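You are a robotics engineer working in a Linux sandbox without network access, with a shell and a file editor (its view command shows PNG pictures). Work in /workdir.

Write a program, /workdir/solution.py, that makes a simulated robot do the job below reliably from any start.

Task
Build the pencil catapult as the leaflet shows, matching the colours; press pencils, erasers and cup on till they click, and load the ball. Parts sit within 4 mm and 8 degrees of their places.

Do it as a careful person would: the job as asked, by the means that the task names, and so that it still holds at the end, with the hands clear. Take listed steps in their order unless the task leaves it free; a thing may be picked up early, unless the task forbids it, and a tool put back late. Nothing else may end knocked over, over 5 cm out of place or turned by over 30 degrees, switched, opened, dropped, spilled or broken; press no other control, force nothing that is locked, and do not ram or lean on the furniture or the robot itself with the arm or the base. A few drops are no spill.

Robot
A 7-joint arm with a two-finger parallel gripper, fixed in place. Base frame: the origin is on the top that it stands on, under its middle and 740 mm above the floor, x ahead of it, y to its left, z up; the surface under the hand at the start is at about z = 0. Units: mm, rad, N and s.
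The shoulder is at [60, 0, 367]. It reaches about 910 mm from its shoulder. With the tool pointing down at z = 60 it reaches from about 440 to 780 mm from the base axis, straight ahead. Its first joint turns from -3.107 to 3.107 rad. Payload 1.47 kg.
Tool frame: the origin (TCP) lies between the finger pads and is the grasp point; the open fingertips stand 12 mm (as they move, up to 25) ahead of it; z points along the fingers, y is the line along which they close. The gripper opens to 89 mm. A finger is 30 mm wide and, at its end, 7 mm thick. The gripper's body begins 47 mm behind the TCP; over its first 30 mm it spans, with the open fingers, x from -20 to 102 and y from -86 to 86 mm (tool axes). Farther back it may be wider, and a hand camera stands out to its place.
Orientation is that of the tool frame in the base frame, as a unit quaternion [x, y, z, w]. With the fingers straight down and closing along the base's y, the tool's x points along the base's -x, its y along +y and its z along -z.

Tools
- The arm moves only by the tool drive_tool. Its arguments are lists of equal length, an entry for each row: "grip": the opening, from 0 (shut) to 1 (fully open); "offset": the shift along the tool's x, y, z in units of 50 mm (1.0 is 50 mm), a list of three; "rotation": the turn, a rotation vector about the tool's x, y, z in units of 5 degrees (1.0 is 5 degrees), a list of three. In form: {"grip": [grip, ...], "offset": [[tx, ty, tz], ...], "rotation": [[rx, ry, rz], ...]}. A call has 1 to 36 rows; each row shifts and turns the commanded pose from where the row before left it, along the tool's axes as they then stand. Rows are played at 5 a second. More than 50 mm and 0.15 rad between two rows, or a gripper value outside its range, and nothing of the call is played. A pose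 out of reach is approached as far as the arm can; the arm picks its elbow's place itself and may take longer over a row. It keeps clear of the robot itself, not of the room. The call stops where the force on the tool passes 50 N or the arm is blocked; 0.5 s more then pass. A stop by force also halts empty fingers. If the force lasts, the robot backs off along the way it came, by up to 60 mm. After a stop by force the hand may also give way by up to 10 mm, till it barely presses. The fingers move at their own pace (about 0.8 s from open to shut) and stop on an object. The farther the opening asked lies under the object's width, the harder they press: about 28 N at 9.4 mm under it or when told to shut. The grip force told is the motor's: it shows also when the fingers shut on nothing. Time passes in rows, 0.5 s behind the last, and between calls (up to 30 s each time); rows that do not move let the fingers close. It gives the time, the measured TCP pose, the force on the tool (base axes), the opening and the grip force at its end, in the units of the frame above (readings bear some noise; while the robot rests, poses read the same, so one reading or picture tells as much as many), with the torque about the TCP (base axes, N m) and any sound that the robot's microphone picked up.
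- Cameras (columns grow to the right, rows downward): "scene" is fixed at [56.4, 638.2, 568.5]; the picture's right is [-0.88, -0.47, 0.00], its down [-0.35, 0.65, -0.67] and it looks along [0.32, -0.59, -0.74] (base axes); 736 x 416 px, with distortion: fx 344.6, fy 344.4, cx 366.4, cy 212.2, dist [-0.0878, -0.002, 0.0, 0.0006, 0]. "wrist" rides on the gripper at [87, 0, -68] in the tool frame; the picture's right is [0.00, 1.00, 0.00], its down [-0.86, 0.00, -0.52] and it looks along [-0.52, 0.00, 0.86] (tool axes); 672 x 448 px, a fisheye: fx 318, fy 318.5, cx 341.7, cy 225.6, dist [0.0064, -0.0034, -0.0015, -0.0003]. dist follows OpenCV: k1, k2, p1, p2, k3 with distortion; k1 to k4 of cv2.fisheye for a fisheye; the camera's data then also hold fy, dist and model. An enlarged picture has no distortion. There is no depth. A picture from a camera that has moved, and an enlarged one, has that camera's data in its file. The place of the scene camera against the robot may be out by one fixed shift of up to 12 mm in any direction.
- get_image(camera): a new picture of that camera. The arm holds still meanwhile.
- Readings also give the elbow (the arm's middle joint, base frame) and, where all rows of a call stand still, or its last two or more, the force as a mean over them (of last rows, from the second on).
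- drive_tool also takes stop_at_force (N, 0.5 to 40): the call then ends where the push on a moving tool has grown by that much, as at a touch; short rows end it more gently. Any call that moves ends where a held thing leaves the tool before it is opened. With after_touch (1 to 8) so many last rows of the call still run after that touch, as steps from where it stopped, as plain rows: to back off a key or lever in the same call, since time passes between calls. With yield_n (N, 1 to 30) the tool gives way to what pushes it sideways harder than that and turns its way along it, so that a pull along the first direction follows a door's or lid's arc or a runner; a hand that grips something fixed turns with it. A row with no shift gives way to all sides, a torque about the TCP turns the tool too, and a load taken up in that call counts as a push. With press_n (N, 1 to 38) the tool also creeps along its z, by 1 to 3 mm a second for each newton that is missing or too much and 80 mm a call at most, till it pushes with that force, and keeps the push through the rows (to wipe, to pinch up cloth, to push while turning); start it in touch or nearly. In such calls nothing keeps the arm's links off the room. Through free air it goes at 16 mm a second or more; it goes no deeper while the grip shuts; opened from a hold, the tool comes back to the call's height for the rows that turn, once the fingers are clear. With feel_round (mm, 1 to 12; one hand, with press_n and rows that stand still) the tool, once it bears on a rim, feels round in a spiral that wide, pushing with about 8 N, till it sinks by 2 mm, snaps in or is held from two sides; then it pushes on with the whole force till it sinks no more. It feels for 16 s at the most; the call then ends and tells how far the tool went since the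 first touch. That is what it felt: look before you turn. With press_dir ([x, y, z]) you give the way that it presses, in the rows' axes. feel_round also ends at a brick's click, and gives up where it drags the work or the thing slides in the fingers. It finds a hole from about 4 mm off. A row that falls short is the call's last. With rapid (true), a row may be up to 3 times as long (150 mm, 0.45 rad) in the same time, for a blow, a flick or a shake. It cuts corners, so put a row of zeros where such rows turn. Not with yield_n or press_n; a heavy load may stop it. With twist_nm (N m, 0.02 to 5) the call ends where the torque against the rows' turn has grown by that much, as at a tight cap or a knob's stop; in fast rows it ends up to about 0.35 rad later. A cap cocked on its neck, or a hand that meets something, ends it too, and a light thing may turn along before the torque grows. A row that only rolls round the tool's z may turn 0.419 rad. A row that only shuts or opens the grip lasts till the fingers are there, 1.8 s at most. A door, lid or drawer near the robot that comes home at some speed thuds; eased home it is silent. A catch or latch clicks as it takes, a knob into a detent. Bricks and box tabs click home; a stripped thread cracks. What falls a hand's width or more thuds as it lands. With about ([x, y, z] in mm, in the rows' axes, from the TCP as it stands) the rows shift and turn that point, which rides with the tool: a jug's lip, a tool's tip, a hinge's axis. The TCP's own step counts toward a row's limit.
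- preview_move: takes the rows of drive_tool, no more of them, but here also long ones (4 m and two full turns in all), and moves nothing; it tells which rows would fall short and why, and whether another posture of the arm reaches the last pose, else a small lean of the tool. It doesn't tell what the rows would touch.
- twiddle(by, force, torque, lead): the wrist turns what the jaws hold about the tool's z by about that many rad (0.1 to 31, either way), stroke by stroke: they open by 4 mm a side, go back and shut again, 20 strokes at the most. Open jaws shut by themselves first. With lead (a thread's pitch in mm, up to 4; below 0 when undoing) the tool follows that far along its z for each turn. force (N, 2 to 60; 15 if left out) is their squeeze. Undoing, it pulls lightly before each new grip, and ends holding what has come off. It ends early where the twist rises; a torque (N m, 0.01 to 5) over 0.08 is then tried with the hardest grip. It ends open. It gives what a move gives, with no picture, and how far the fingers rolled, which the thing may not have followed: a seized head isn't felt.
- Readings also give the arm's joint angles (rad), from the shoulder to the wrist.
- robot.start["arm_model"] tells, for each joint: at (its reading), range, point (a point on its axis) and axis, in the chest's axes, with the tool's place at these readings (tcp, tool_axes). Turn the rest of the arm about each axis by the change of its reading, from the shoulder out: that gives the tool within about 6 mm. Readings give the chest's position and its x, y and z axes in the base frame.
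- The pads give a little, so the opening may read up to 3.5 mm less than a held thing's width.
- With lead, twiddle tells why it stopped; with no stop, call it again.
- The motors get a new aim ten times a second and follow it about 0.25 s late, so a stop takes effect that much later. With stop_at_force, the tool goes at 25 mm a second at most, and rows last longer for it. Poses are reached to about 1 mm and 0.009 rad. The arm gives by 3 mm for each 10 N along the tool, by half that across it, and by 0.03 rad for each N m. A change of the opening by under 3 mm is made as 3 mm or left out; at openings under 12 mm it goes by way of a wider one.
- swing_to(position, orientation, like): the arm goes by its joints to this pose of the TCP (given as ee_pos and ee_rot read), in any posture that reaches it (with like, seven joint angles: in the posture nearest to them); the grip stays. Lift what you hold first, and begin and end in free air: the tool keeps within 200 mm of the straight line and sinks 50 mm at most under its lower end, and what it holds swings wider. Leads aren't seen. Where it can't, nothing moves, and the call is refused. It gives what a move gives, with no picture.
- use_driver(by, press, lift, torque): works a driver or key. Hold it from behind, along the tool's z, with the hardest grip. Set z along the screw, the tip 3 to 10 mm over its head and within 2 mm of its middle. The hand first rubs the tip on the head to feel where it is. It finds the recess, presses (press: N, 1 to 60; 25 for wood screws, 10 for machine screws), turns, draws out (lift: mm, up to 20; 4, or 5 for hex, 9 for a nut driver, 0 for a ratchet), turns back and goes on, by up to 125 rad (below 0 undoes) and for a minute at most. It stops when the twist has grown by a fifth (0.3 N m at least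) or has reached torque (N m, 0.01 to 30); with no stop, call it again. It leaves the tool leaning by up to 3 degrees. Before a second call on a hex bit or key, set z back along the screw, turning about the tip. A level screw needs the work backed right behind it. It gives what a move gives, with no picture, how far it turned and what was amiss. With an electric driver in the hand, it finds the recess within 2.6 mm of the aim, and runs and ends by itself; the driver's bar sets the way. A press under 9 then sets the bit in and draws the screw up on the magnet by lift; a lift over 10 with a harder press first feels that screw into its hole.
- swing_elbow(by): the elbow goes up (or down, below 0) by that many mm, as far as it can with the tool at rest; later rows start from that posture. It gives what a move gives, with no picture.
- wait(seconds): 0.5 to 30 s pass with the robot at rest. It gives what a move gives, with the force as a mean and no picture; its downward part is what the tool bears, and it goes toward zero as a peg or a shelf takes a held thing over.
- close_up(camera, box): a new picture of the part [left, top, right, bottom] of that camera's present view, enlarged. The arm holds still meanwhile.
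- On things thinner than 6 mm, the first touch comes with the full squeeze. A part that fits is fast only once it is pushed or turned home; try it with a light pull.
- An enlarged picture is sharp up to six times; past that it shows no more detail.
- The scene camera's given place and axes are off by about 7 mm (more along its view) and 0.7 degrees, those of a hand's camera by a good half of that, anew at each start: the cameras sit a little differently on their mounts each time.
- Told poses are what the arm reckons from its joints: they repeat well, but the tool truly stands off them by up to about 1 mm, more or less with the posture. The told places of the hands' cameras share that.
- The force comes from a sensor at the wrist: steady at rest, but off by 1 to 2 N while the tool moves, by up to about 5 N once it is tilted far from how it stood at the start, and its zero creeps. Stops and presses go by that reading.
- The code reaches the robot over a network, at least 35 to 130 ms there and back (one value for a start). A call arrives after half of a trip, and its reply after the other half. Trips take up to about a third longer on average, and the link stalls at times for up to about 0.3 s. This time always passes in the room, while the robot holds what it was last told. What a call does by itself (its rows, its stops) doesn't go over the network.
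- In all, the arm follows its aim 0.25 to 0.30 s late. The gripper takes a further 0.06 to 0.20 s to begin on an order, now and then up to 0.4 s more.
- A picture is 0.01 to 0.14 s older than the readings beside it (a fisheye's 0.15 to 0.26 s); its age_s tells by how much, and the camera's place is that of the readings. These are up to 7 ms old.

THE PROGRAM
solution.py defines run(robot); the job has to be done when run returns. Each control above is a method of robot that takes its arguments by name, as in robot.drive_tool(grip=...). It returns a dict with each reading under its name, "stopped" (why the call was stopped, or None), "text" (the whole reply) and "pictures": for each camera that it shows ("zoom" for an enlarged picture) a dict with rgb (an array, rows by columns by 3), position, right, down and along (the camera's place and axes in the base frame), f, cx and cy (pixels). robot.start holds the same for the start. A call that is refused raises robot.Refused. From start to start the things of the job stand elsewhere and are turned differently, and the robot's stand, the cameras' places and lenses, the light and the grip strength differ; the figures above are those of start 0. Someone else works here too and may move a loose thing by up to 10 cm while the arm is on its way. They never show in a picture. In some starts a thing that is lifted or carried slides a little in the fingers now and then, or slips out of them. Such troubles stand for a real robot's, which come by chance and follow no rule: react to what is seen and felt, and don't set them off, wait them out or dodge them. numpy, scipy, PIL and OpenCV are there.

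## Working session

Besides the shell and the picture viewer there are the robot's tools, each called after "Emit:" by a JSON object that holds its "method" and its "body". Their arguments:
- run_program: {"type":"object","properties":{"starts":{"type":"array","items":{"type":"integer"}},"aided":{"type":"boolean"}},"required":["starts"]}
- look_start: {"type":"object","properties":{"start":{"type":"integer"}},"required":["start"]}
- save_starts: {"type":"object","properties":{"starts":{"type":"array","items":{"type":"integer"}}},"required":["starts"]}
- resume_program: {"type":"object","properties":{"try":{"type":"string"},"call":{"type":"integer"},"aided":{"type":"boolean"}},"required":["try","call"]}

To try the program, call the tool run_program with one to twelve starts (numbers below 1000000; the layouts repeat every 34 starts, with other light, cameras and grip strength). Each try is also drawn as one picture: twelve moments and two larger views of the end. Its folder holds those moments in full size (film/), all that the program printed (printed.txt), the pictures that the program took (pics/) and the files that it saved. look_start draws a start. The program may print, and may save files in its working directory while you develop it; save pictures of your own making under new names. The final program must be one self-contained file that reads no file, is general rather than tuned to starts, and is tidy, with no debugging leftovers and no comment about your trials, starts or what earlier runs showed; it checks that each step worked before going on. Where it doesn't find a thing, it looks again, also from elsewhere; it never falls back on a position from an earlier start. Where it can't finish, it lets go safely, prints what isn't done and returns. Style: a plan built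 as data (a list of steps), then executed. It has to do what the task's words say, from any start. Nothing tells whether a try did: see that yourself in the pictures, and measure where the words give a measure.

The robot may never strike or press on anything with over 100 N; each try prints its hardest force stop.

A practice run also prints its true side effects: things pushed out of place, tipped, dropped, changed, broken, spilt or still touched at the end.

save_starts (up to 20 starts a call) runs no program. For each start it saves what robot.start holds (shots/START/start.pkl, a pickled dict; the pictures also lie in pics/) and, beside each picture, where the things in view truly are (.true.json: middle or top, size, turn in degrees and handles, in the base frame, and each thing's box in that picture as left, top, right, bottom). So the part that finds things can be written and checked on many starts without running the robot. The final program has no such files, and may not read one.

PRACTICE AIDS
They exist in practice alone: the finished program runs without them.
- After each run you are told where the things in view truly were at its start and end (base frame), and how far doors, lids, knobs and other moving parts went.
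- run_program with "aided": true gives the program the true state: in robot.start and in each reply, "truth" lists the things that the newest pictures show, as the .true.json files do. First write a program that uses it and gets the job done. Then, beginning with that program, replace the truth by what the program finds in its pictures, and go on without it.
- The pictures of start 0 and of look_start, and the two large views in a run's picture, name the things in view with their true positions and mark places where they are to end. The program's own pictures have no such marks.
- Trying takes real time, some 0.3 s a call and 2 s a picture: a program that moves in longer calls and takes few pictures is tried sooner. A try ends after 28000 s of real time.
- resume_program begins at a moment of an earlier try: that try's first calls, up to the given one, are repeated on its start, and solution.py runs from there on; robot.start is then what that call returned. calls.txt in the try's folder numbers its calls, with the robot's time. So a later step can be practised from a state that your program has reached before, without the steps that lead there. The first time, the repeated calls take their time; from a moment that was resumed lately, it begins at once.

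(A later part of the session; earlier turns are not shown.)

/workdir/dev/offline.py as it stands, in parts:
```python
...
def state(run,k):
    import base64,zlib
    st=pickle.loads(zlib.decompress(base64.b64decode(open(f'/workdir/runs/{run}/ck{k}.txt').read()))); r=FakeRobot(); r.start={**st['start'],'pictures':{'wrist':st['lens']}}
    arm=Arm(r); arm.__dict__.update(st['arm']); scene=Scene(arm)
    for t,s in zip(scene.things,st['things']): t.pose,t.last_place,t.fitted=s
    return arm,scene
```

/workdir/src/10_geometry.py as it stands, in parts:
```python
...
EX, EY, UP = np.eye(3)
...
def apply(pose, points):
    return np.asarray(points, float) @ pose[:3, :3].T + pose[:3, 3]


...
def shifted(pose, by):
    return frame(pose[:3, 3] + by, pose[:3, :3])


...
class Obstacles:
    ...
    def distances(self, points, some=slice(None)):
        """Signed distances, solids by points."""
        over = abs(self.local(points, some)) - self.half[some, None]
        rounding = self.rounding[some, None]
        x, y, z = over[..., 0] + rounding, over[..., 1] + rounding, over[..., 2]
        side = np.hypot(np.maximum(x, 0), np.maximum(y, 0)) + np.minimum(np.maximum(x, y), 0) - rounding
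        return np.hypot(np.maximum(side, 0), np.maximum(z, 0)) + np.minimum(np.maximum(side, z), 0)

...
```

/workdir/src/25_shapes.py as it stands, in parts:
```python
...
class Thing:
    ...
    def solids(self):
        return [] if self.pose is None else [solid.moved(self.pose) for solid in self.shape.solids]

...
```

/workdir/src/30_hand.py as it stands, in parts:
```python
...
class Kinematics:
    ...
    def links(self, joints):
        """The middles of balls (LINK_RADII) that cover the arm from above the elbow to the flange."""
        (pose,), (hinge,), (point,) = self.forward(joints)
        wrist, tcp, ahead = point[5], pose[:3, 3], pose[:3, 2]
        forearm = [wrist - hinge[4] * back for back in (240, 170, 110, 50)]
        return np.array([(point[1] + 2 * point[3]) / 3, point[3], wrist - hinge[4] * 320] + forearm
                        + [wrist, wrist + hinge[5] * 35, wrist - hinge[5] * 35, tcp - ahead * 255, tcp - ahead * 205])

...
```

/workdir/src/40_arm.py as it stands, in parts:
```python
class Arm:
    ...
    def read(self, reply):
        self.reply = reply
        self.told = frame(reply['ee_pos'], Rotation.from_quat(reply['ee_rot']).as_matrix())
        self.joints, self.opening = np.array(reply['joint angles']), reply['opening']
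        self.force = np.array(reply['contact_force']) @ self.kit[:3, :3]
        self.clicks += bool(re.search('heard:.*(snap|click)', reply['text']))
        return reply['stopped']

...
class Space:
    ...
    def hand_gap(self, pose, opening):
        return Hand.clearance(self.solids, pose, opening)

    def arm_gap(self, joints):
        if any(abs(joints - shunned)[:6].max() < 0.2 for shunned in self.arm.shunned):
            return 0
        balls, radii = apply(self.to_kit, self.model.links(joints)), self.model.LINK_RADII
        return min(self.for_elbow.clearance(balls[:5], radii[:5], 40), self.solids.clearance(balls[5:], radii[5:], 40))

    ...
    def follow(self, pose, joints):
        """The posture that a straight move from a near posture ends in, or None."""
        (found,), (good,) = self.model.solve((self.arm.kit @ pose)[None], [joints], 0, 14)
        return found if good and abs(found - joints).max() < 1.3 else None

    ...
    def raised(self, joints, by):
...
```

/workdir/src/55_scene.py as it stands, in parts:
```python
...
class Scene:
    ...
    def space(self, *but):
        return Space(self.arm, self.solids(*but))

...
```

```bash
cd /workdir; cat src/25_shapes.py src/35_view.py
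```

```text
# -------------------------------------------------------------------------------------- the parts

@dataclass
class Grip:
    """A way to grip. The fingers close along the pose's y on a line along its z, within span.

    reaches: how far the pads may stand out beyond that line; None lays it across their middle.
    """
    pose: np.ndarray
    width: float
    span: tuple
    reaches: tuple


@dataclass
class Rim:
    """An edge on a level face that looks up (side 1) or down (-1), with the colour on its left as seen."""
    path: np.ndarray
    side: int
    colour: str


def round_rim(radius, z, side, colour, x=0):
    """The edge of a disc, or with a radius below 0, of a hole."""
    loop = circle(abs(radius), z, x=x)[::int(-side * np.sign(radius))]
    return Rim(np.vstack([loop, loop[:1]]), side, colour)


@dataclass(eq=False)
class Shape:
    """A kind of part, upright in its own frame.

    hulls: its convex pieces, as (corners, colour). rims: its Rims. solids: the room it takes.
    spins: in how many turns about z it looks the same. reversible: whether it does so upside down.
    tips: whether it also rests steadily when tipped over about its y.
    crown: for a push fit, the opening at which the fingertips can press on its top.
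    """
    name: str
    colour: str
    hulls: list
    rims: list
    solids: list
    grips: list
    spins: int = 24
    reversible: bool = False
    tips: bool = True
    crown: float = 0

    def __post_init__(self):
        self.corners = np.vstack([corners for corners, _ in self.hulls])
        self.middle = (self.corners.min(0) + self.corners.max(0)) / 2
        self.skin = np.vstack([solid.skin(4) for solid in self.solids])
        self.core = np.vstack([solid.grown(-2).skin(4) for solid in self.solids])
        self.round = self.spins > 2

    def squeezed(self, share):
        """The shape as it looks when pressed to a share of its width along y."""
        return replace(self, hulls=[(corners * [1, share, 1], colour) for corners, colour in self.hulls],
                       rims=[replace(rim, path=rim.path * [1, share, 1]) for rim in self.rims])

    def about_middle(self, axes):
        return frame(self.middle - axes @ self.middle, axes)

    def variants(self, pose):
        """The poses that look like the given one; a round part's first has its y level."""
        if self.round and abs(pose[2, 2]) < 0.999:
            pose = pose @ frame(axes=turn(UP, np.degrees(np.arctan2(pose[2, 1], pose[2, 0]))))
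        flips = [np.eye(3), turn(EX, 180)][:1 + self.reversible]
        return [pose @ self.about_middle(turn(UP, 360 * k / self.spins) @ flip)
                for k in range(self.spins) for flip in flips]


def turned(*profile, x=0):
    return np.vstack([circle(radius, z, x=x) for radius, z in profile])


def slab(x, y, z):
    return np.array(list(itertools.product(x, y, z)), float)


def lengthwise(z):
    return frame((0, 0, z), turn(EY, 90))


def sleeve_grips(width, span, height):
    """Across a short cylinder, or else from end to end."""
    return [Grip(frame(), width, span, (None, 7, 4.5)),
            Grip(frame((0, 0, height / 2), turn(EX, 90)), height, (-7, 7), (7, 5))]


def pencil(colour):
    hulls = [(turned((5.35, 0), (5.35, 87.8)), colour), (turned((5, 87.8), (2.6, 97.2)), 'cork'),
             (turned((2.6, 97.2), (1.1, 103.2)), colour)]
    solids = [rod(0, 0, 5.4, (0, 92)), rod(0, 0, 3.8, (92, 98)), rod(0, 0, 2.2, (98, 103.5))]
    return Shape(f'{colour} pencil', colour, hulls, [], solids, [Grip(frame(), 10.4, (38, 87), (None, 4))])


def eraser(colour):
    hulls = [(turned((8.45, 0), (8.45, 28.5), (4, 36.5)), colour)]
    solids = [rod(0, 0, 8.3, (0, 31)), rod(0, 0, 6, (31, 36.5))]
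    return Shape(f'{colour} eraser', colour, hulls, [round_rim(-5.8, 0, -1, colour)], solids,
                 sleeve_grips(16.4, (3, 28), 36.5))


def bar(name, colour, height, pieces, grips, reversible):
    rims = [round_rim(-6.1, z, side, colour, x) for x in (-28, 28) for z, side in ((0, -1), (height, 1))]
    if len(pieces) > 1:
        rims += [Rim(slab([-4.3 * s], (10 * s, -10 * s), [height]), 1, colour) for s in (1, -1)]
    return Shape(name, colour, [(slab(x, (-11, 11), z), colour) for x, z in pieces], rims,
                 [box((-43, 43), (-11, 11), (0, height))], grips, 2, reversible, tips=height > 12)


def throwing_arm():
    beam, hub = ((-74.6, 123.3), (-8, 8), (-4.2, 4.6)), ((-8.7, 8.7), (-22.8, 22.8), (-6.1, 6.1))
    hulls = [(slab(*beam), 'wood'), (slab(*hub), 'wood'), (turned((11.1, 4.6), (11.1, 8.1), x=-63.3), 'red'),
             (turned((3.7, -50.5), (3.7, 50.5)) @ turn(EX, 90).T, 'yellow')]
    solids = [box(*beam), box(*hub), box((-3.7, 3.7), (-52, 52), (-3.7, 3.7)),
              rod(-63.3, 0, 11.1, (4.6, 8.1)), rod(ARM_PEG[0], 0, 3.1, (4.6, 11.4))]
    return Shape('throwing arm', 'wood', hulls, [round_rim(11.1, 8.1, 1, 'red', -63.3)], solids,
                 [Grip(lengthwise(3), 16, (12, 66), (9, 6.5))], 1, tips=False)


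ARM_PEG = np.array([109.4, 0, 4.6])
PENCIL, ERASER = ({colour: make(colour) for colour in SOCKETS} for make in (pencil, eraser))
TUBE = Shape('tube', 'black', [(turned((8.85, 0), (8.85, 35.6)), 'black')],
             [round_rim(6.1, 0.5, -1, 'bore'), round_rim(6.1, 35.1, 1, 'bore')], [rod(0, 0, 8.8, (0, 35.6))],
             sleeve_grips(17.4, (3, 35), 35.6), reversible=True)
BLOCK = bar('block', 'wood', 17.5, [((-43, -4.3), (0, 17.5)), ((4.3, 43), (0, 17.5)), ((-4.3, 4.3), (0, 8.5))],
            [Grip(lengthwise(12), 22, (-43.5, 43.5), (9, 6, 3)),
             Grip(lengthwise(8.75) @ frame(axes=turn(UP, 90)), 17.5, (-43.5, 43.5), (8,))], False)
KEEPER = bar('keeper', 'white', 8, [((-43, 43), (0, 8))],
             [Grip(lengthwise(6.5), 22, (-43.5, 43.5), (4.5,)),
              Grip(lengthwise(4) @ frame(axes=turn(UP, 90)), 8, (-43.5, 43.5), (8,))], True)
THROWER = throwing_arm()
CUP = Shape('cup', 'orange', [(turned((15.9, 0), (15.9, 20)), 'orange')],
            [round_rim(-13.5, 20, 1, 'orange'), round_rim(-3.4, 0, -1, 'orange')], [rod(0, 0, 16, (0, 20))],
            [Grip(frame(), 31.8, (4, 19), (None, 9))], crown=22)
BALL = Shape('ball', 'cork', [(turned(*(11.3 * circle(1, 0, 24)[:13, 1::-1])), 'cork')], [],
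             [rod(0, 0, 7, (-11, 11)), rod(0, 0, 11, (-6, 6))], [Grip(frame(), 22.4, (-5, 4), (None, 7))],
             tips=False)

RING = {colour: Shape(f'{colour} socket', colour, [(turned((RING_RADIUS, -0.1), (RING_RADIUS, 0)), colour)], [],
                      [rod(0, 0, RING_RADIUS, (-5, 0))], []) for colour in SOCKETS}


@dataclass(eq=False)
class Thing:
    """A part in the room. Its pose is None while its place is not known."""
    shape: Shape
    pose: np.ndarray = None
    last_place: np.ndarray = None
    fitted: bool = False

    @property
    def place(self):
        return self.last_place if self.pose is None else apply(self.pose, self.shape.middle)

    @property
    def solids(self):
        return [] if self.pose is None else [solid.moved(self.pose) for solid in self.shape.solids]

    def lose(self):
        self.last_place, self.pose, self.fitted = self.place, None, False


# --------------------------------------------------------------------------------------- pictures

def camera_pose(picture):
    axes = np.column_stack([picture[k] for k in ('right', 'down', 'along')])
    return frame(picture['position'], Rotation.from_matrix(axes).as_matrix())


class View:
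    """A picture with its camera, placed in the kit's frame by the arm's present calibration."""

    def __init__(self, picture, arm, told=None, on_hand=True):
        self.arm, self.on_hand = arm, on_hand
        self.rgb = cv2.GaussianBlur(picture['rgb'].astype(np.float32), (0, 0), 0.7)
        self.told = camera_pose(picture) if told is None else told
        self.tool, self.opening = arm.told, arm.opening
        self.focal = np.array([picture['f'], picture.get('fy', picture['f'])])
        self.centre = np.array([picture['cx'], picture['cy']])
        self.fisheye = picture.get('model') == 'fisheye'
        self.dist = np.array(picture.get('dist', np.zeros(5)), float)

    @property
    def pose(self):
        pose = inverse(self.arm.kit) @ self.told
        return pose @ self.arm.camera_error if self.on_hand else pose

    @property
    def eye(self):
        return self.pose[:3, 3]

    def project(self, points):
        return self.project_local(apply(inverse(self.pose), points))

    def project_local(self, local):
        flat, depth, k = local[..., :2], local[..., 2:], self.dist
        if self.fisheye:
            radius = norm(flat)[..., None] + 1e-9
            a = np.arctan2(radius, depth)
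            return flat / radius * a * np.polyval([*k[3::-1], 1], a * a) * self.focal + self.centre
        flat = flat / np.maximum(depth, 1)
        square = np.minimum((flat ** 2).sum(-1, keepdims=True), 3)
        return flat * (1 + k[0] * square + k[1] * square ** 2) * self.focal + self.centre

    def rays(self, pixels):
        pixels = np.array(pixels, float).reshape(-1, 1, 2)
        matrix = np.array([[self.focal[0], 0, self.centre[0]], [0, self.focal[1], self.centre[1]], [0, 0, 1]])
        undistort = cv2.fisheye.undistortPoints if self.fisheye else cv2.undistortPoints
        flat = undistort(pixels, matrix, self.dist).reshape(-1, 2)
        return unit(np.c_[flat, np.ones(len(flat))]) @ self.pose[:3, :3].T

    def on_level(self, pixels, z):
        rays = self.rays(pixels)
        return self.eye + rays * ((z - self.eye[2]) / np.minimum(rays[:, 2:], -0.05))

    def contains(self, pixels, border=3):
        size = np.array(self.rgb.shape[1::-1])
        inside = ((pixels > border) & (pixels < size - 1 - border)).all(-1)
        return inside & (norm((pixels - self.centre) / self.focal) < 1.03) if self.fisheye else inside

    def mm_per_pixel(self, point):
        return norm(point - self.eye) / self.focal[0]

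    def screened(self, points, screens):
        """Which points lie behind the fingers or the given obstacles."""
        hidden = screens.hides(self.eye, points) if screens else np.zeros(len(points), bool)
        if self.on_hand:
            to_tool = inverse(self.tool) @ self.arm.kit
            hidden |= Hand.screen(round(self.opening)).hides(apply(to_tool, self.eye), apply(to_tool, points), 0)
        return hidden


def sample(image, pixels):
    pixels = np.asarray(pixels, np.float32)
    return cv2.remap(image, pixels[..., 0], pixels[..., 1], cv2.INTER_LINEAR, borderMode=cv2.BORDER_REPLICATE)


def blobs(mask):
    """The middles and areas of a mask's connected pieces."""
    _, _, stats, middles = cv2.connectedComponentsWithStats(mask.astype(np.uint8), connectivity=4)
    return middles[1:], stats[1:, cv2.CC_STAT_AREA]


def spot_sockets(view):
    """The kit's pose in the view's frame from the pattern of its coloured rings, or None."""
    hue, saturation, _ = cv2.split(cv2.cvtColor(view.rgb / 255, cv2.COLOR_RGB2HSV))
    ranges = {'blue': (222, 22, 0.5), 'green': (145, 35, 0.3), 'yellow': (55, 22, 0.5), 'red': (0, 22, 0.35)}
    spots = []
    for colour in SOCKETS:
        middle, spread, least = ranges[colour]
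        middles, areas = blobs((abs((hue - middle + 180) % 360 - 180) < spread) & (saturation > least))
        if not (areas > 8).any():
            return None
        places = view.on_level(middles[areas > 8], BASE_TOP)
        sizes = areas[areas > 8] * view.mm_per_pixel(places) ** 2 / abs(unit(places - view.eye)[:, 2])
        spots.append(places[(sizes > 150) & (sizes < 1100)] @ [1, 1j, 0])
    pattern = np.array(list(SOCKETS.values())) @ [1, 1j]
    best, least = None, 4
    for first, second in itertools.product(spots[0], spots[3]):
        spin = (second - first) / (pattern[3] - pattern[0])
        if abs(abs(spin) - 1) < 0.08 and len(spots[1]) and len(spots[2]):
            origin = first - spin * pattern[0]
            miss = max(abs(spots[k] - origin - spin * pattern[k]).min() for k in (1, 2))
            if miss < least:
                best, least = frame((origin.real, origin.imag, 0), turn(UP, np.angle(spin, deg=True))), miss
    return best


def ring_middle(view, middle):
    """The pixel of a ring's middle, from its outer edge; None if the edge is not seen as a circle."""
    middle, spokes = np.array(middle, float), circle(1, 0, 48)
    design = np.c_[spokes[:, :2], np.ones(len(spokes))]
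    for span in (4.5, 2.5, 1.6):
        radii = RING_RADIUS + np.linspace(-span, span, 19)
        colours = sample(view.rgb, view.project(middle + spokes[:, None] * radii[:, None]))
        colours = colours / (colours.sum(2, keepdims=True) + 1) if span > 4 else colours
        slope = norm(np.diff(colours, axis=1))
        weight = np.maximum(slope - 0.6 * slope.max(1, keepdims=True), 0) + 1e-9
        edges = weight @ (radii[1:] + radii[:-1]) / 2 / weight.sum(1)
        fit = least_squares(lambda x: design @ x - edges, [0, 0, RING_RADIUS], loss='cauchy', f_scale=0.25)
        middle[:2] += fit.x[:2]
    good = np.percentile(abs(fit.fun), 70) < 0.4 and abs(fit.x[2] - RING_RADIUS) < 0.7
    return view.project(middle) if good else None


def strongest_step(slope, offsets):
    """For each row of slopes, the place of its peak to a fraction of a step."""
    peak = slope[:, 1:-1].argmax(1) + 1
    before, top, after = (np.take_along_axis(slope, (peak + k)[:, None], 1)[:, 0] for k in (-1, 0, 1))
    between = np.clip(0.5 * (before - after) / np.minimum(before - 2 * top + after, -1e-9), -1, 1)
    return offsets[peak] + between * (offsets[1] - offsets[0]), top


def finger_edges(arm, views):
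    """Points on the open fingers' outline (tool frame), with their pixels and the outline's normals there."""
    y, tip = views[0].opening / 2, fingertip(views[0].opening)
    lines = [((-10, y, tip - 0.25), (8, y, tip - 0.25), (0, -1, 0)),
             ((-14.8, y, tip - 8), (-14.8, y, tip - 32), (0, -1, 0)),
             ((14.7, y + 3, tip - 0.6), (14.7, y + 5.5, tip - 0.6), (0, 0, 1))]
    grey = np.mean([view.rgb.mean(2) for view in views], 0)
    to_camera, offsets, found = inverse(arm.mount @ arm.camera_error), np.arange(-8, 8.1, 0.5), []
    for (start, end, outward), side in itertools.product(lines, ([1, 1, 1], [1, -1, 1])):
        points = np.linspace(start, end, 5) * side
        pixels, beyond = (views[0].project_local(apply(to_camera, points + np.multiply(outward, side) * by))
                          for by in (0, 1))
        along = unit(pixels[-1] - pixels[0])
        normal = unit(beyond[2] - pixels[2] - along * ((beyond[2] - pixels[2]) @ along))
        profile = sample(grey, pixels[:, None] + offsets[:, None] * normal)
        places, _ = strongest_step(np.gradient(profile, axis=1), offsets)
        found += [(point, pixel + place * normal, normal) for point, pixel, place in zip(points, pixels, places)]
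    return [np.array(column) for column in zip(*found)]


def calibrate(arm, views, with_fingers=False):
    """Fits the kit's pose and the hand camera's mounting error to the rings and the fingers."""
    rings = np.array([(*place, BASE_TOP) for place in SOCKETS.values()], float)
    seen = []
    for view in views:
        offset = spot_sockets(view)
        for ring in rings if offset is not None else ():
            pixel = ring_middle(view, apply(offset, ring))
            if pixel is not None:
                seen.append((view, ring, pixel, view.mm_per_pixel(ring)))
    if len(seen) < 3:
        raise Trouble('the sockets are not in sight')
    mounts = np.array([inverse(view.tool) @ view.told for view in views])
    arm.mount = frame(mounts[:, :3, 3].mean(0), Rotation.from_matrix(mounts[:, :3, :3]).mean().as_matrix())
    if with_fingers:
        points, pixels, normals = finger_edges(arm, views)

    def poses(x):
        return arm.kit @ frame(x[:3], turn(UP, x[3])), nudge(np.r_[x[4:7], np.radians(x[7:])])

    def misses(x):
        kit, error = poses(x)
        found = [(v.project_local(apply(inverse(v.told @ error) @ kit, ring)) - pixel) * scale / 0.3
                 for v, ring, pixel, scale in seen]
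        if with_fingers:
            off = views[0].project_local(apply(inverse(arm.mount @ error), points)) - pixels
            found.append((off * normals).sum(1) / 0.4)
        return np.r_[np.concatenate(found), kit[2, 3] / 0.7, x[4:7] / 4, x[7:] / 0.4]

    fit = least_squares(misses, np.zeros(10), loss='soft_l1', f_scale=2)
    arm.kit, arm.camera_error = poses(fit.x)
    return fit.fun
```

```bash
cd /workdir; cat src/37_fit.py src/38_search.py; cat dev/common.py dev/main.py dev/offline.py dev/survey.py dev/plantest.py mk.sh build.sh dev/lg.sh dev/ed.py
```

```text
# ------------------------------------------------------------------ fitting shapes to the pictures

# The ranges of log(red / green), log(blue / green) and log(brightness / that of the base's top).
COLOURS = {'red': ((0.5, 9), (-0.45, 0.3), (-2.6, 9)), 'green': ((-9, -0.5), (-1.3, -0.18), (-2.6, 9)),
           'blue': ((-9, -0.1), (0.36, 9), (-2.6, 9)), 'yellow': ((-0.12, 0.24), (-9, -0.66), (-2.2, 9)),
           'orange': ((0.33, 0.9), (-9, -0.5), (-2.2, 9)), 'cork': ((0.09, 0.22), (-0.55, -0.3), (-1.5, 0.2)),
           'wood': ((-0.05, 0.14), (-0.4, -0.12), (-1.4, 0.5)), 'white': ((-0.15, -0.04), (-0.08, 0.08), (-0.7, 0.8)),
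           'black': ((-0.16, 0), (-0.1, 0.1), (-9, -1.05)), 'bore': ((-0.3, 0.3), (-0.4, 0.2), (-9, -1.8)),
           'hole': ((-0.35, 0.35), (-0.7, 0.2), (-9, -0.85))}
# How much wider those ranges are from close by for the glossy tubes, which mirror what is around them.
MIRRORED = np.array([(-0.5, 0.5), (-0.6, 0.7), (0, 0.5)])
GROUND = Obstacles(FLOORS + RESTS)


def tones(rgb):
    """Two hues and the brightness, as logarithms, of white-balanced colours. In the dark, hues fade to grey."""
    logs = np.log(rgb + 4)
    level = logs.mean(-1, keepdims=True) - np.log(140)
    hues, slack = logs[..., ::2] - logs[..., 1:2], 0.4 * np.clip(-1.35 - level, 0, 0.7)
    return np.concatenate([hues - np.clip(hues - (-0.09, 0), -slack, slack), level], -1)


def likeness(tone, ranges):
    outside = np.maximum(np.maximum(ranges[..., 0] - tone, tone - ranges[..., 1]), 0)
    soft = np.array([0.05, 0.07, 0.35]) + 0.25 * np.clip(abs(ranges).min(-1), 0, 0.5) * [1, 1, 0]
    return np.exp(-0.5 * ((outside / soft) ** 2).sum(-1))


def outline(shape, pose, view, screens):
    """A shape's visible edges: points in its frame, outward normals in the picture, colour ranges, which are rims."""
    to_camera = inverse(view.pose) @ pose
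    eye = inverse(to_camera)[:3, 3]

    def flat(points):
        local = apply(to_camera, points)
        return local[:, :2] / np.maximum(local[:, 2:], 5)

    loops = [corners[cv2.convexHull(flat(corners).astype(np.float32), returnPoints=False)[:, 0]]
             for corners, _ in shape.hulls]
    curves = [(np.vstack([loop, loop[:1]]), colour) for loop, (_, colour) in zip(loops, shape.hulls)]
    curves += [(rim.path, rim.colour) for rim in shape.rims if unit(eye - rim.path.mean(0))[2] * rim.side > 0.25]
    points, ways, ranges, rims = [], [], [], []
    for k, (path, colour) in enumerate(curves):
        sides = np.diff(path, axis=0)
        run = np.r_[0, np.cumsum(norm(np.diff(flat(path), axis=0)))] * norm(eye - path.mean(0))
        count = int(np.clip(run[-1] / 2.2, 8, 90))
        index, share = np.divmod(np.interp((np.arange(count) + 0.5) / count * run[-1], run, range(len(run))), 1)
        found = path[index.astype(int)] + share[:, None] * sides[index.astype(int)]
        free = np.ones(count, bool)
        for other in (loops[:k] + loops[k + 1:] if k < len(loops) else ()):
            way, off = unit(flat(np.roll(other, -1, 0)) - flat(other)), flat(found)[:, None] - flat(other)
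            free &= (way[:, 0] * off[..., 1] - way[:, 1] * off[..., 0]).min(1) < -0.7 / norm(eye)
        points.append(found[free])
        ways.append(unit(sides[index.astype(int)][free]))
        ranges.append(np.tile(COLOURS[colour], (free.sum(), 1, 1)))
        rims.append(np.full(free.sum(), k >= len(loops)))
    points, ways, ranges, rims = map(np.concatenate, (points, ways, ranges, rims))
    if shape is TUBE and not view.fisheye:
        ranges, rims = ranges + MIRRORED, np.ones_like(rims)
    pixels = view.project_local(apply(to_camera, points))
    normals = unit(view.project_local(apply(to_camera, points + 0.1 * ways)) - pixels)[:, ::-1] * [1, -1]
    seen = view.contains(pixels) & (apply(to_camera, points)[:, 2] > 10)
    seen &= ~view.screened(apply(pose, points), screens)
    return points[seen], normals[seen], ranges[seen], rims[seen]


def edge_scores(view, pixels, normals, ranges, rims, span):
    """Offsets along the normals (pixels), and how much each looks like the part's edge (0 to 1)."""
    step = max(0.5, span / 16)
    reach, gap = int(max(span / step, 4)), int(np.ceil(1.4 / step))
    offsets = np.arange(-reach - gap, reach + gap + 1) * step
    tone = tones(sample(view.rgb, pixels[:, None] + offsets[:, None] * normals[:, None]) * view.arm.gains)
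    like = likeness(tone, ranges[:, None])
    level = np.exp(tone[..., 2:] / 2)
    look = np.concatenate([tone[..., :2] * level * 1.3, level * 1.4], -1)
    inner, outer = slice(0, -2 * gap), slice(2 * gap, None)
    contrast = norm(look[:, inner] - look[:, outer])
    scores = contrast ** 2 / (contrast ** 2 + 0.1 ** 2) * like[:, inner] * (1 - np.where(rims, 0.2, 0.6)[:, None] * like[:, outer])
    sharp = norm(np.gradient(look, axis=1))[:, gap:-gap] * 2 * gap
    peaks = cv2.dilate(sharp, np.ones((1, 2 * gap + 1)))
    return offsets[gap:-gap], scores * (sharp / (peaks + 1e-9)) ** 3


@dataclass
class Fit:
    """A pose, the share of its outline that lies on edges (in all, and in the worst view), and that outline's size."""
    pose: np.ndarray
    support: float = 0
    worst: float = 0
    count: int = 0


def fit_shape(shape, pose, views, screens, spans, freedom, pivot=None, resting=False):
    """Draws a shape's outline onto the edges in the views, looking within spans (mm) one after another.

    freedom: how far it is likely to be off along (mm) and about (degrees) the pivot's axes.
    resting: whether it lies on the ground.
    """
    pivot = frame(apply(pose, shape.middle)) if pivot is None else pivot
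    start, state = pose, np.zeros(6)
    freedom = np.array(freedom) * np.repeat([1, np.pi / 180], 3)

    def posed(six):
        return pivot @ nudge(six) @ inverse(pivot) @ start

    for span in spans:
        pose, nudged = posed(state), [posed(state + d) for d in np.eye(6) * 1e-3]
        lines = []
        for view in views:
            points, normals, ranges, rims = outline(shape, pose, view, screens)
            if len(points):
                scale, pixels = view.mm_per_pixel(apply(pose, shape.middle)), view.project(apply(pose, points))
                moved = view.project(np.array([apply(p, points) for p in nudged]))
                offsets, scores = edge_scores(view, pixels, normals, ranges, rims, span / scale)
                lines.append((((moved - pixels) * normals).sum(2).T * 1e3 * scale, offsets * scale, scores, scale))
        if not lines:
            return Fit(pose)
        change = np.zeros(6)
        if resting:
            gaps = GROUND.distances(apply(pose, shape.skin)).min(0)
            low = shape.skin[gaps < gaps.min() + 4]
            gaps, *lifted = (GROUND.distances(apply(p, low)).min(0) for p in [pose] + nudged)
            lifts = (np.array(lifted) - gaps).T * 1e3
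        for width in span * np.array([0.6, 0.5, 0.4, 0.3, 0.25, 0.2]):
            gram, pull = np.diag(freedom ** -2.), -state / freedom ** 2
            for slopes, offsets, scores, scale in lines:
                spread = max(width, 0.8 * scale)
                weights = scores ** 2 * np.exp(-0.5 * ((offsets - (slopes @ change)[:, None]) / spread) ** 2)
                best = weights.max(1)
                trust = best / (best + 0.1) / (0.3 + spread) ** 2
                gram += slopes.T * trust @ slopes
                pull += slopes.T * trust @ (weights @ offsets / (weights.sum(1) + 1e-12))
            if resting:
                now = gaps + lifts @ change
                touching = now <= max(0, now.min())
                trust = touching * 30 / np.sqrt(touching.sum()) / (1 + max(0, now.min() / width) ** 4) / (0.3 + width) ** 2
                gram += lifts.T * trust @ lifts
                pull -= lifts.T * trust @ gaps
            change = np.linalg.solve(gram, pull)
        state += change
    hits = [np.minimum(2 * (scores * (abs(offsets - (slopes @ change)[:, None]) < 0.45 + 0.7 * scale)).max(1), 1)
            for slopes, offsets, scores, scale in lines]
    worst = min((part.mean() for part in hits if len(part) >= 12), default=0)
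    return Fit(posed(state), np.concatenate(hits).mean(), worst, sum(map(len, hits)))


class Volume:
    """Cells over the table, with the share of the views in which each shows each colour."""
    CELL = 3

    def __init__(self, views, solids, low, high):
        self.low = np.array(low, float)
        self.size = ((high - self.low) // self.CELL + 1).astype(int)
        self.strides = np.array([1, self.size[0], self.size[0] * self.size[1]])
        self.cells = np.indices(self.size[::-1]).reshape(3, -1)[::-1].T
        self.points = (self.low + self.cells * self.CELL).astype(np.float32)
        self.votes = {colour: np.zeros(len(self.cells), np.float32) for colour in COLOURS}
        seen, obstacles = np.full(len(self.cells), 2e-6, np.float32), Obstacles(solids)
        for view in views:
            distance = norm(self.points - view.eye)
            some = np.flatnonzero(distance < 560)
            pixels = view.project(self.points[some])
            inside = view.contains(pixels)
            some, (x, y) = some[inside], np.rint(pixels[inside]).astype(int).T
            visible = distance[some] < self.depths(view, obstacles)[y // 4, x // 4] + 1
            some, x, y = some[visible], x[visible], y[visible]
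            weight = distance[some] ** -2
            seen[some] += weight
            tone = tones(view.rgb * view.arm.gains).astype(np.float32)
            for colour, ranges in COLOURS.items():
                low, high = np.transpose(ranges) + np.outer([-1, 1], [0.03, 0.04, 0.1])
                self.votes[colour][some] += weight * (cv2.inRange(tone, low, high)[y, x] > 0)
        for votes in self.votes.values():
            votes /= seen

    @staticmethod
    def depths(view, obstacles):
        """For every fourth pixel, the distance to the first known thing; 0 on the fingers."""
        rows, columns = np.mgrid[1.5:view.rgb.shape[0]:4, 1.5:view.rgb.shape[1]:4]
        ends = view.eye + 600 * view.rays(np.c_[columns.ravel(), rows.ravel()])
        depths = 600 * obstacles.free_share(view.eye, ends) * ~view.screened(ends, None)
        return cv2.erode(depths.reshape(rows.shape), np.ones((2, 2)))

    @staticmethod
    @functools.cache
    def template(shape):
        """Points about the shape's middle that should show a colour, or not: (points, colour, weight)."""
        lattice = np.random.default_rng(0).uniform(shape.corners.min(0) - 8, shape.corners.max(0) + 8, (20000, 3))
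        depth = Obstacles(shape.solids).distances(lattice).min(0)
        groups, inside = [(lattice[(depth > 4) & (depth < 8)][:50], shape.colour, -0.7)], depth < -1.3
        holes = [rim.path.mean(0) for rim in shape.rims if shape.spins == 2 and len(rim.path) > 2]
        for x, y, _ in holes:
            inside &= norm(lattice[:, :2] - (x, y)) > 9
        for colour in {colour for _, colour in shape.hulls}:
            within = [((lattice > c.min(0)) & (lattice < c.max(0))).all(1) for c, own in shape.hulls if own == colour]
            groups.append((lattice[inside & np.any(within, 0)][:40], colour, 1 if colour == shape.colour else 0.3))
        for x, y, z in holes:
            groups += [(circle(2.5, z, 5, x, y), 'hole', 0.3), (circle(9, z, 8, x, y), 'hole', -0.3)]
        return [(points - shape.middle, colour, weight) for points, colour, weight in groups]

    @staticmethod
    def attitudes(shape):
        """The ways in which a shape can stand, lie or lean."""
        if shape is BALL:
            return [np.eye(3)]
        if not shape.round:
            return [turn(UP, yaw) @ turn(EX, roll) for yaw in range(0, 360 // shape.spins, 12)
                    for roll in (0, 90, 180, 270)[:4 - 2 * shape.reversible]]
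        leans = [turn(UP, yaw) @ turn(EY, lean) for yaw in range(0, 360, 15)
                 for lean in (90, 68, 40, 112, 140)[:5 - 2 * shape.reversible]]
        return [np.eye(3), turn(EY, 180)][:2 - shape.reversible] + leans

    def match(self, shape, cells, axes):
        return sum(weight * self.votes[colour].take(
            cells[:, None] + np.rint(points @ axes.T / self.CELL).astype(int) @ self.strides, mode='clip').mean(1)
            for points, colour, weight in self.template(shape))

    def score(self, shape, pose):
        cell = np.rint((apply(pose, shape.middle) - self.low) / self.CELL).astype(int) @ self.strides
        return self.match(shape, np.array([cell]), pose[:3, :3])[0]

    def guesses(self, shape, solids, count):
        """The poses at which a shape fits the colours best, away from the known solids."""
        votes = self.votes[shape.colour]
        seeds = np.flatnonzero((votes > 0.45) & (self.cells.sum(1) % 2 == 0))
        if len(seeds) > 6000:
            seeds = seeds[(self.cells[seeds, 0] % 2 == 0) & (self.points[seeds, 2] < 42)]
        if not len(seeds):
            return []
        obstacles = Obstacles(solids)
        seeds = seeds[obstacles.distances(self.points[seeds]).min(0) > 2]
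        floors = floor_height(self.points[seeds])
        rise = np.where(obstacles.distances(self.points[seeds]).min(0) < self.points[seeds, 2] - floors - 1, 99, 4)
        found = []
        for axes in self.attitudes(shape):
            bottoms = self.points[seeds, 2] + ((shape.corners - shape.middle) @ axes[2]).min()
            some = seeds[(bottoms > -3) & (bottoms - floors > -3 - 20 * (0.1 < abs(axes[2, 2]) < 0.9)) & (bottoms - floors < rise)]
            score = self.match(shape, some, axes)
            found += [(score[k], self.points[some[k]], axes) for k in np.argsort(-score)[:60] if score[k] > 0.2]
        chosen = []
        for _, place, axes in sorted(found, key=lambda option: -option[0]):
            near = [other for at, other in chosen if norm(at - place) < 16]
            main = 2 if shape.round else 0
            if len(near) < 3 and all(angle(other[:, main], axes[:, main]) > 35
                                     or angle(other[:, 2], axes[:, 2]) > 35 for other in near):
                chosen.append((place, axes))
            if len(chosen) == count:
                break
        return [frame(place - axes @ shape.middle, axes) for place, axes in chosen]



# ---- development only
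import pickle, time, traceback
LOG = open('log.txt', 'w')
def log(*a):
    print(*a, file=LOG, flush=True)
np.set_printoptions(precision=2, suppress=True, linewidth=200)
RECORD = []
_view_init = View.__init__
def _vi(self, picture, arm, told=None, on_hand=True):
    _view_init(self, picture, arm, told, on_hand)
    self.raw = picture
    if told is None:
        self.number = len(RECORD)
        RECORD.append(dict(picture=picture, tool=arm.told, opening=arm.opening, on_hand=on_hand, clock=arm.reply['clock']))
View.__init__ = _vi
_swing = Arm.swing
def _sw(self, joints, goal=None):
    q0=self.joints; s = _swing(self, joints, goal)
    if not s: log('  swing REFUSED', q0, joints)
    else: log(f"   swing t={self.reply['clock']} {self.pose[:3,3].round(1)} q={self.joints} dq={abs(self.joints-joints).max():.2f} op={self.opening}")
    return s
Arm.swing = _sw
_drive = Arm.drive
def _dr(self, rows, rest=0, **g):
    s = _drive(self, rows, rest, **g)
    extra = [l for l in self.reply['text'].splitlines() if l.split(':')[0] not in ('clock','ee_pos','ee_rot','contact_force','torque','opening','gripper_force','mean force','joint angles','elbow','chest position','chest axes',"joints allow a turn about the tool's z of")]
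    log(f"   drive t={self.reply['clock']} n={len(rows['grip'])} {g or ''} {self.pose[:3,3].round(1)} F={self.force.round(1)} op={self.opening} g={self.reply['gripper_force']} {[e[:24] if e.startswith('stopped in row') and 'as was asked' in e else e for e in extra] or ''}")
    return s
Arm.drive = _dr
import sys, base64, zlib
class Counted:
    def __init__(self, robot, n=0): self._r=robot; self.n=n; self.start=robot.start; self.Refused=robot.Refused
    def __getattr__(self, name):
        f=getattr(self._r,name)
        def g(**k):
            self.n+=1; r=f(**k)
            if 'truth' in r: self.truth=r['truth']
            return r
        return g
FITS=[]
_fit=fit_shape
def fit_shape(shape,pose,views,screens,spans,freedom,pivot=None,resting=False,**kw):
    f=_fit(shape,pose,views,screens,spans,freedom,pivot,resting,**kw); who=sys._getframe(1).f_code.co_name
    if who=='<listcomp>': who=sys._getframe(2).f_code.co_name
    if who not in ('search','check') or (who=='check' and f.count>=20 and f.support<0.4):
        P=frame(apply(pose,shape.middle)) if pivot is None else pivot; d=inverse(P)@least_change(shape,pose,f.pose)@P
        log(f"  fit#{len(FITS)} {who} {shape.name} v{[v.number for v in views]} sup={f.support:.2f}/{f.worst:.2f} n={f.count} d={d[:3,3]} {np.degrees(rotvec(d[:3,:3]))} at {f.pose[:3,3]}")
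        FITS.append(dict(who=who,shape=shape.name,start=pose,pose=f.pose,views=[v.number for v in views],screens=screens and [(s.pose,s.half,s.rounding) for s in screens.solids],spans=spans,freedom=freedom,pivot=pivot,resting=resting,kw=kw))
    return f
_choose=Builder.choose
def _ch(self,step):
    t=time.time(); p=_choose(self,step); th=p.thing; h=inverse(p.pick.tool)@p.pick.part
    log(f"  plan {'' if p.last else 'REGRIP to '+str(apply(p.place.part,th.shape.middle).round())+str(p.place.part[:3,2])} {th.shape.name} at {th.place.round()} axis {th.pose[:3,2]} c={p.cost:.1f} op={p.pick.opening} pick z{p.pick.tool[:3,2]} place z{p.place.tool[:3,2]} x{p.place.tool[:3,0]} held {h[:3,3].round()} {time.time()-t:.1f}s")
    return p
Builder.choose=_ch
_search=Scene.search
def _se(self,views,*a):
    m=self.missing(); t=time.time(); _search(self,views,*a)
    log(f'  search v{[v.number for v in views]} {time.time()-t:.1f}s', [(x.shape.name, None if x.pose is None else x.place.round().tolist()) for x in m] if len(m)<10 else '')
Scene.search=_se
_tinit=Trouble.__init__
def _ti(self,*a): _tinit(self,*a); log('  TROUBLE',*a)
Trouble.__init__=_ti
def checkpoint(robot,arm,scene,k):
    st=dict(n=robot.n,k=k,arm={a:b for a,b in arm.__dict__.items() if a not in ('robot','model','lens','reply')},lens={**arm.lens,'rgb':arm.lens['rgb']*0},start={a:b for a,b in START.items() if a not in('pictures','truth')},
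        things=[(t.pose,t.last_place,t.fitted) for t in scene.things],steps=[s.thing and scene.things.index(s.thing) for s in PLAN])
    open(f'ck{k}.txt','w').write(base64.b64encode(zlib.compress(pickle.dumps(st))).decode()); log(f'== checkpoint {k} call {robot.n} t={arm.reply["clock"]}')
def save(arm,scene):
    for r in RECORD:
        if isinstance(r['picture']['rgb'],np.ndarray) and r['picture']['rgb'].ndim==3: r['picture']={**r['picture'],'rgb':cv2.imencode('.jpg',r['picture']['rgb'],[1,96,cv2.IMWRITE_JPEG_SAMPLING_FACTOR,cv2.IMWRITE_JPEG_SAMPLING_FACTOR_444])[1]}
    pickle.dump(dict(views=RECORD,kit=arm.kit,error=arm.camera_error,gains=arm.gains,mount=arm.mount,start=START,things=[t.pose for t in scene.things],fits=FITS),open('rec.pkl','wb'))
def boot(robot):
    global START
    if 'RESUME' in globals():
        st=pickle.loads(zlib.decompress(base64.b64decode(RESUME))); now=robot.start; robot=Counted(robot,st['n'])
        START=robot.start={**st['start'],'pictures':{'wrist':st['lens']}}; arm=Arm(robot); arm.__dict__.update(st['arm']); scene=Scene(arm)
        for t,s in zip(scene.things,st['things']): t.pose,t.last_place,t.fitted=s
        for s,i in zip(PLAN,st['steps']): s.thing=None if i is None else scene.things[i]
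        return robot,arm,scene,st['k']
    robot=Counted(robot); START=robot.start; arm=Arm(robot); find_kit(arm); scene=Scene(arm); scene.set_up()
    log('kit',arm.kit[:3,3],arm.camera_error[:3,3],arm.gains,'missing',[t.shape.name for t in scene.missing()])
    return robot,arm,scene,0
def run(robot):
    robot,arm,scene,k0=boot(robot); b=Builder(arm,scene); t0=time.time()
    try:
        for k in range(k0,globals().get('UNTIL',len(PLAN))):
            arm.pause(); checkpoint(robot,arm,scene,k); log('##',PLAN[k]); b.carry_out(PLAN[k])
        arm.pause(); checkpoint(robot,arm,scene,k+1)
    except Exception:
        log(traceback.format_exc()); print(traceback.format_exc()[-300:])
    log('real',time.time()-t0); save(arm,scene)
import os,pickle,glob,sys
_d=os.getcwd(); os.chdir('/tmp')
for f in sorted(glob.glob('/workdir/src/*.py')): exec(compile(open(f).read(),f,'exec'))
os.chdir(_d)
np.set_printoptions(precision=2, suppress=True, linewidth=200)
class FakeRobot: pass
def load(path):
    d=pickle.load(open(path if path.endswith('.pkl') else path+'/rec.pkl','rb')); r=FakeRobot(); r.start=d['start']; arm=Arm(r)
    arm.kit=d['kit']; arm.camera_error=d['error']; arm.gains=d.get('gains',arm.gains); views=[]
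    for v in d['views']:
        if v['picture']['rgb'].ndim<3: v['picture']['rgb']=cv2.imdecode(v['picture']['rgb'],1)
        arm.told=v['tool']; arm.opening=v['opening']; w=View(v['picture'],arm,on_hand=v['on_hand']); w.raw=v['picture']; w.clock=v['clock']; views.append(w)
    return arm,views,d
def bright(v,S=1):
    im=(255*np.clip(v.raw['rgb'][:,:,::-1]/220.,0,1)**0.75).astype(np.uint8)
    return np.ascontiguousarray(cv2.resize(im,None,fx=S,fy=S,interpolation=cv2.INTER_CUBIC) if S!=1 else im)
def dots(im,uv,col,S=1,r=1):
    for u in np.atleast_2d(uv): cv2.circle(im,tuple(int(x) for x in np.clip((u*S+(S-1)/2)*16,-1e6,1e6)),int(r*16),col,-1,cv2.LINE_AA,4)
def tile(ims,cols,out='/workdir/tmp/m.png'):
    H=max(i.shape[0] for i in ims);W=max(i.shape[1] for i in ims); ims=[np.pad(i,((0,H-i.shape[0]),(0,W-i.shape[1]),(0,0))) for i in ims]
    while len(ims)%cols: ims.append(ims[0]*0)
    cv2.imwrite(out,np.vstack([np.hstack(ims[k:k+cols]) for k in range(0,len(ims),cols)]))

def overlay(v,shape,pose,screens=None,size=400,margin=None):
    pts,nor,*rng=outline(shape,pose,v,screens); im=bright(v)
    uv=v.project(apply(pose,pts)) if len(pts) else np.zeros((0,2))
    c=v.project(apply(pose,shape.corners)); mid=(c.min(0)+c.max(0))/2; half=min(np.ptp(c,axis=0).max()*0.62+(margin or 0),340)
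    S=size/(2*half); M=np.array([[S,0,size/2-mid[0]*S],[0,S,size/2-mid[1]*S]])
    im=cv2.warpAffine(im,M,(size,size),flags=cv2.INTER_CUBIC)
    if len(pts):
        sc=v.mm_per_pixel(apply(pose,shape.middle)); off,s=edge_scores(v,uv,nor,*rng,1/sc); good=(s*(abs(off*sc)<0.45+0.7*sc)).max(1)
        for p,n,g in zip(uv*S+M[:,2],nor,good):
            dots(im,p,(0,255,0) if g>0.35 else (0,255,255) if g>0.15 else (0,0,255),r=1.2)
    return im

def state(run,k):
    import base64,zlib
    st=pickle.loads(zlib.decompress(base64.b64decode(open(f'/workdir/runs/{run}/ck{k}.txt').read()))); r=FakeRobot(); r.start={**st['start'],'pictures':{'wrist':st['lens']}}
    arm=Arm(r); arm.__dict__.update(st['arm']); scene=Scene(arm)
    for t,s in zip(scene.things,st['things']): t.pose,t.last_place,t.fitted=s
    return arm,scene
def run(robot):
    arm = Arm(robot); t0=time.time()
    find_kit(arm); scene = Scene(arm)
    try:
        scene.set_up()
    except Exception:
        log(traceback.format_exc())
    log('time', time.time()-t0, arm.reply['clock'], arm.kit[:3,3], arm.camera_error[:3,3], np.degrees(rotvec(arm.camera_error[:3,:3])), arm.gains)
    for t in scene.things: log('thing', t.shape.name, t.place, None if t.pose is None else t.pose[:3, 2 if t.shape.round else 0])
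    print('missing', [t.shape.name for t in scene.missing()])
    pickle.dump(dict(views=RECORD, kit=arm.kit, error=arm.camera_error, gains=arm.gains, start=robot.start, things=[t.pose for t in scene.things]), open('rec.pkl','wb'))
exec(open('/workdir/dev/offline.py').read())
import time
def test(run,only=None):
    arm,views,d=load(run); arm.told=d['views'][-1]['tool']; scene=Scene(arm); b=Builder(arm,scene)
    for t,p in zip(scene.things,d['things']): t.pose=p if p is None else frame(p[:3,3]) if t.shape is BALL else p@t.shape.about_middle(turn(EX,180)) if p[2,2]<-0.9 else p
    scene.things=[t for t in scene.things if t.pose is not None]
    out=[]
    for step in PLAN:
        loose=[t for t in scene.things if t.shape is step.shape and not t.fitted]
        if not loose: out.append(f'{step.shape.name} MISSING'); continue
        thing=min(loose,key=lambda t: norm(t.place-step.goal[:3,3]))
        for _ in range(4 if only is None or step.number in only else 0):
            t=time.time()
            try: p=b.choose(step)
            except Trouble:
                out.append(f"\n   **{step.shape.name} NONE at {thing.place.round()} base {apply(arm.kit,thing.place).round()} axis {thing.pose[:3,2].round(2)} {time.time()-t:.1f}s\n"); break
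            thing=p.thing; dt=time.time()-t
            out.append(f"{'' if p.last else 'RE:'}{step.shape.name[:1]}{step.shape.name.split()[-1][:2]} {angle(p.pick.tool[:3,2],-UP):.0f}/{angle(p.place.tool[:3,2],-UP):.0f} c{p.cost:.0f}"+(f' {dt:.0f}s' if dt>3 else '')); arm.joints=p.place.joints; thing.pose=p.place.part
            if p.last: break
        thing.pose,thing.fitted=step.goal,True
    print(run.split('/')[-1],'|'.join(out),flush=True)
if __name__=='__main__':
    for r in sys.argv[1:]: test(r)
#!/bin/bash
# mk.sh [until] [run ckpt]: dev build, optionally resumed
cd /workdir; ./build.sh main $EXTRA
[ -n "$1" ] && echo "UNTIL=$1" >> solution.py
[ -n "$2" ] && echo "RESUME='$(cat runs/$2/ck$3.txt)'" >> solution.py && grep "checkpoint $3 " runs/$2/log.txt
true
#!/bin/bash
cd /workdir; cat src/*.py > solution.py
if [ -n "$1" ]; then cat dev/common.py >> solution.py; for f in "$@"; do cat dev/$f.py >> solution.py; done; fi
python3 -m py_compile solution.py
#!/bin/bash
# lg.sh run [from-pattern] : compact log
sed -e 's/q=\[[^]]*\] //; s/   drive t=/ d /; s/   swing t=/ s /; s/{.stop_at_force.: \([0-9]*\)}/S\1/; s/  */ /g; s/\[ /[/g; s/ \]/]/g; s/ g=[0-9.]*//' runs/$1/log.txt | awk -v p="$2" 'f||p==""||$0~p{f=1;print}' | cut -c1-${W:-230}
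def sub(f,*pairs):
    p='/workdir/'+f; s=open(p).read()
    for a,b in zip(pairs[::2],pairs[1::2]):
        assert a in s,(f,a); s=s.replace(a,b)
    open(p,'w').write(s)
def cut(f,a,b,new):
    p='/workdir/'+f; s=open(p).read(); i=s.index(a); j=s.index(b,i) if b else len(s)
    open(p,'w').write(s[:i]+new+s[j:])
```

```bash
cd /workdir; dev/lg.sh 018_start1 | head -30; dev/lg.sh 017_start1 | tail -45; cat > tmp/r.py <<'E'
exec(open('/workdir/dev/offline.py').read())
arm,scene=state('017_start1',14)
sp=scene.space()
print(arm.pose, arm.joints, arm.opening, arm.load, sp.arm_gap(arm.joints), sp.hand_gap(arm.pose,arm.opening))
balls=apply(sp.to_kit,arm.model.links(arm.joints)); print(np.c_[balls,sp.solids.distances(balls).min(0)-arm.model.LINK_RADII,sp.for_elbow.distances(balls).min(0)-arm.model.LINK_RADII])
for by in (60,120,190): print(by,sp.raised(arm.joints,by), sp.follow(shifted(arm.pose,by*UP),arm.joints))
E
python3 tmp/r.py
```

```text
== checkpoint 14 call 484 t=695.3
## step 7, green eraser on its pencil
 plan green eraser at [-165. 190. 19.] axis [-0.67 -0.74 -0.01] c=5.3 op=31.4 pick z[0.18 0.2 -0.96] place z[0.48 -0.84 -0.26] x[0.13 -0.22 0.97] held [-14. 0. 26.] 1.0s
 TROUBLE no free way to the next pose
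 plan green eraser at [-165. 190. 19.] axis [-0.67 -0.74 -0.01] c=5.3 op=31.4 pick z[0.68 0.56 -0.48] place z[-0.35 -0.35 -0.87] x[0.61 0.61 -0.5] held [-2. -0. 34.] 1.1s
 TROUBLE no free way to the next pose
 plan green eraser at [-165. 190. 19.] axis [-0.67 -0.74 -0.01] c=5.3 op=31.4 pick z[0.68 0.56 -0.48] place z[-0.35 -0.35 -0.87] x[0.61 0.61 -0.5] held [-2. -0. 34.] 1.1s
 TROUBLE no free way to the next pose
 plan green eraser at [-165. 190. 19.] axis [-0.67 -0.74 -0.01] c=5.3 op=31.4 pick z[0.18 0.2 -0.96] place z[0.48 -0.84 -0.26] x[0.13 -0.22 0.97] held [-14. 0. 26.] 1.0s
 TROUBLE no free way to the next pose
 plan green eraser at [-165. 190. 19.] axis [-0.67 -0.74 -0.01] c=5.3 op=31.4 pick z[0.18 0.2 -0.96] place z[0.48 -0.84 -0.26] x[0.13 -0.22 0.97] held [-14. 0. 26.] 1.1s
 TROUBLE no free way to the next pose
 plan green eraser at [-165. 190. 19.] axis [-0.67 -0.74 -0.01] c=5.2 op=31.4 pick z[0.36 0.03 -0.93] place z[0.48 -0.84 -0.26] x[0.13 -0.22 0.97] held [-14. 0. 26.] 1.0s
 TROUBLE no free way to the next pose
Traceback (most recent call last):
 File "solution.py", line 1977, in run
 arm.pause(); checkpoint(robot,arm,scene,k); log('##',PLAN[k]); b.carry_out(PLAN[k])
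 ~~~~~~~~~~~^^^^^^^^^
 File "solution.py", line 1887, in carry_out
 raise last
 File "solution.py", line 1883, in carry_out
 return self.install(step)
 ~~~~~~~~~~~~^^^^^^
 File "solution.py", line 1834, in install
 stop = self.fetch(step) if self.thing is None else self.stop_with_hold(step.goals)
 ~~~~~~~~~~^^^^^^
 File "solution.py", line 1678, in fetch
 if self.pick_up(transfer):
 ~~~~~~~~~~~~^^^^^^^^^^
 File "solution.py", line 1649, in pick_up
 s 753.3 [-131.2 145.3 179.4] dq=0.04 op=24.4
Traceback (most recent call last):
 File "solution.py", line 1958, in run
 arm.pause(); checkpoint(robot,arm,scene,k); log('##',PLAN[k]); b.carry_out(PLAN[k])
 ~~~~~~~~~~~^^^^^^^^^
 File "solution.py", line 1868, in carry_out
 raise last
 File "solution.py", line 1864, in carry_out
 return self.install(step)
 ~~~~~~~~~~~~^^^^^^
 File "solution.py", line 1815, in install
 stop = self.fetch(step) if self.thing is None else self.stop_with_hold(step.goals)
 ~~~~~~~~~~^^^^^^
 File "solution.py", line 1661, in fetch
 if self.pick_up(transfer):
 ~~~~~~~~~~~~^^^^^^^^^^
 File "solution.py", line 1632, in pick_up
 scene.measure(thing, self.look_down_at(thing, pick))
 ~~~~~~~~~~~~~~~~~^^^^^^^^^^^^^
 File "solution.py", line 1620, in look_down_at
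 space.travel(aside, joints)
 ~~~~~~~~~~~~^^^^^^^^^^^^^^^
 File "solution.py", line 1130, in travel
 raise Trouble('no free way to the next pose')
<run_path>.Trouble: no free way to the next pose

real 409.3489718437195
[[  0.01  -1.    -0.02  40.96]
 [ -0.28  -0.02   0.96 -75.61]
 [ -0.96  -0.    -0.28 167.88]
 [  0.     0.     0.     1.  ]] [0.3  0.3  0.07 2.66 1.87 1.21 0.17] 24.4 None 40 15.0
[[-136.02 -364.7   542.92   60.23  173.18]
 [ -92.81 -349.77  630.99  160.19  208.15]
 [ -18.14 -320.14  622.79  187.91  266.22]
 [  -5.44 -313.24  544.11  148.06  281.89]
 [   5.68 -307.21  475.26  132.06  293.43]
 [  15.2  -302.04  416.25  136.95  282.48]
 [  24.73 -296.86  357.23  147.71  233.08]
 [  32.67 -292.55  308.06  154.68  186.46]
 [  67.11 -290.17  313.83  191.3   191.3 ]
 [  -1.77 -294.94  302.29  126.04  184.21]
 [  46.38 -320.73  238.25  117.19  117.19]
 [  45.35 -272.67  224.5   132.6   132.6 ]]
60 [0.31 0.05 0.09 2.73 1.82 1.17 0.36] [0.31 0.05 0.09 2.73 1.82 1.17 0.36]
120 [ 0.31 -0.19  0.1   2.76  1.75  1.15  0.58] [ 0.31 -0.19  0.1   2.76  1.75  1.15  0.58]
190 [ 0.32 -0.41  0.09  2.75  1.65  1.13  0.85] [ 0.32 -0.41  0.09  2.75  1.65  1.13  0.85]
```

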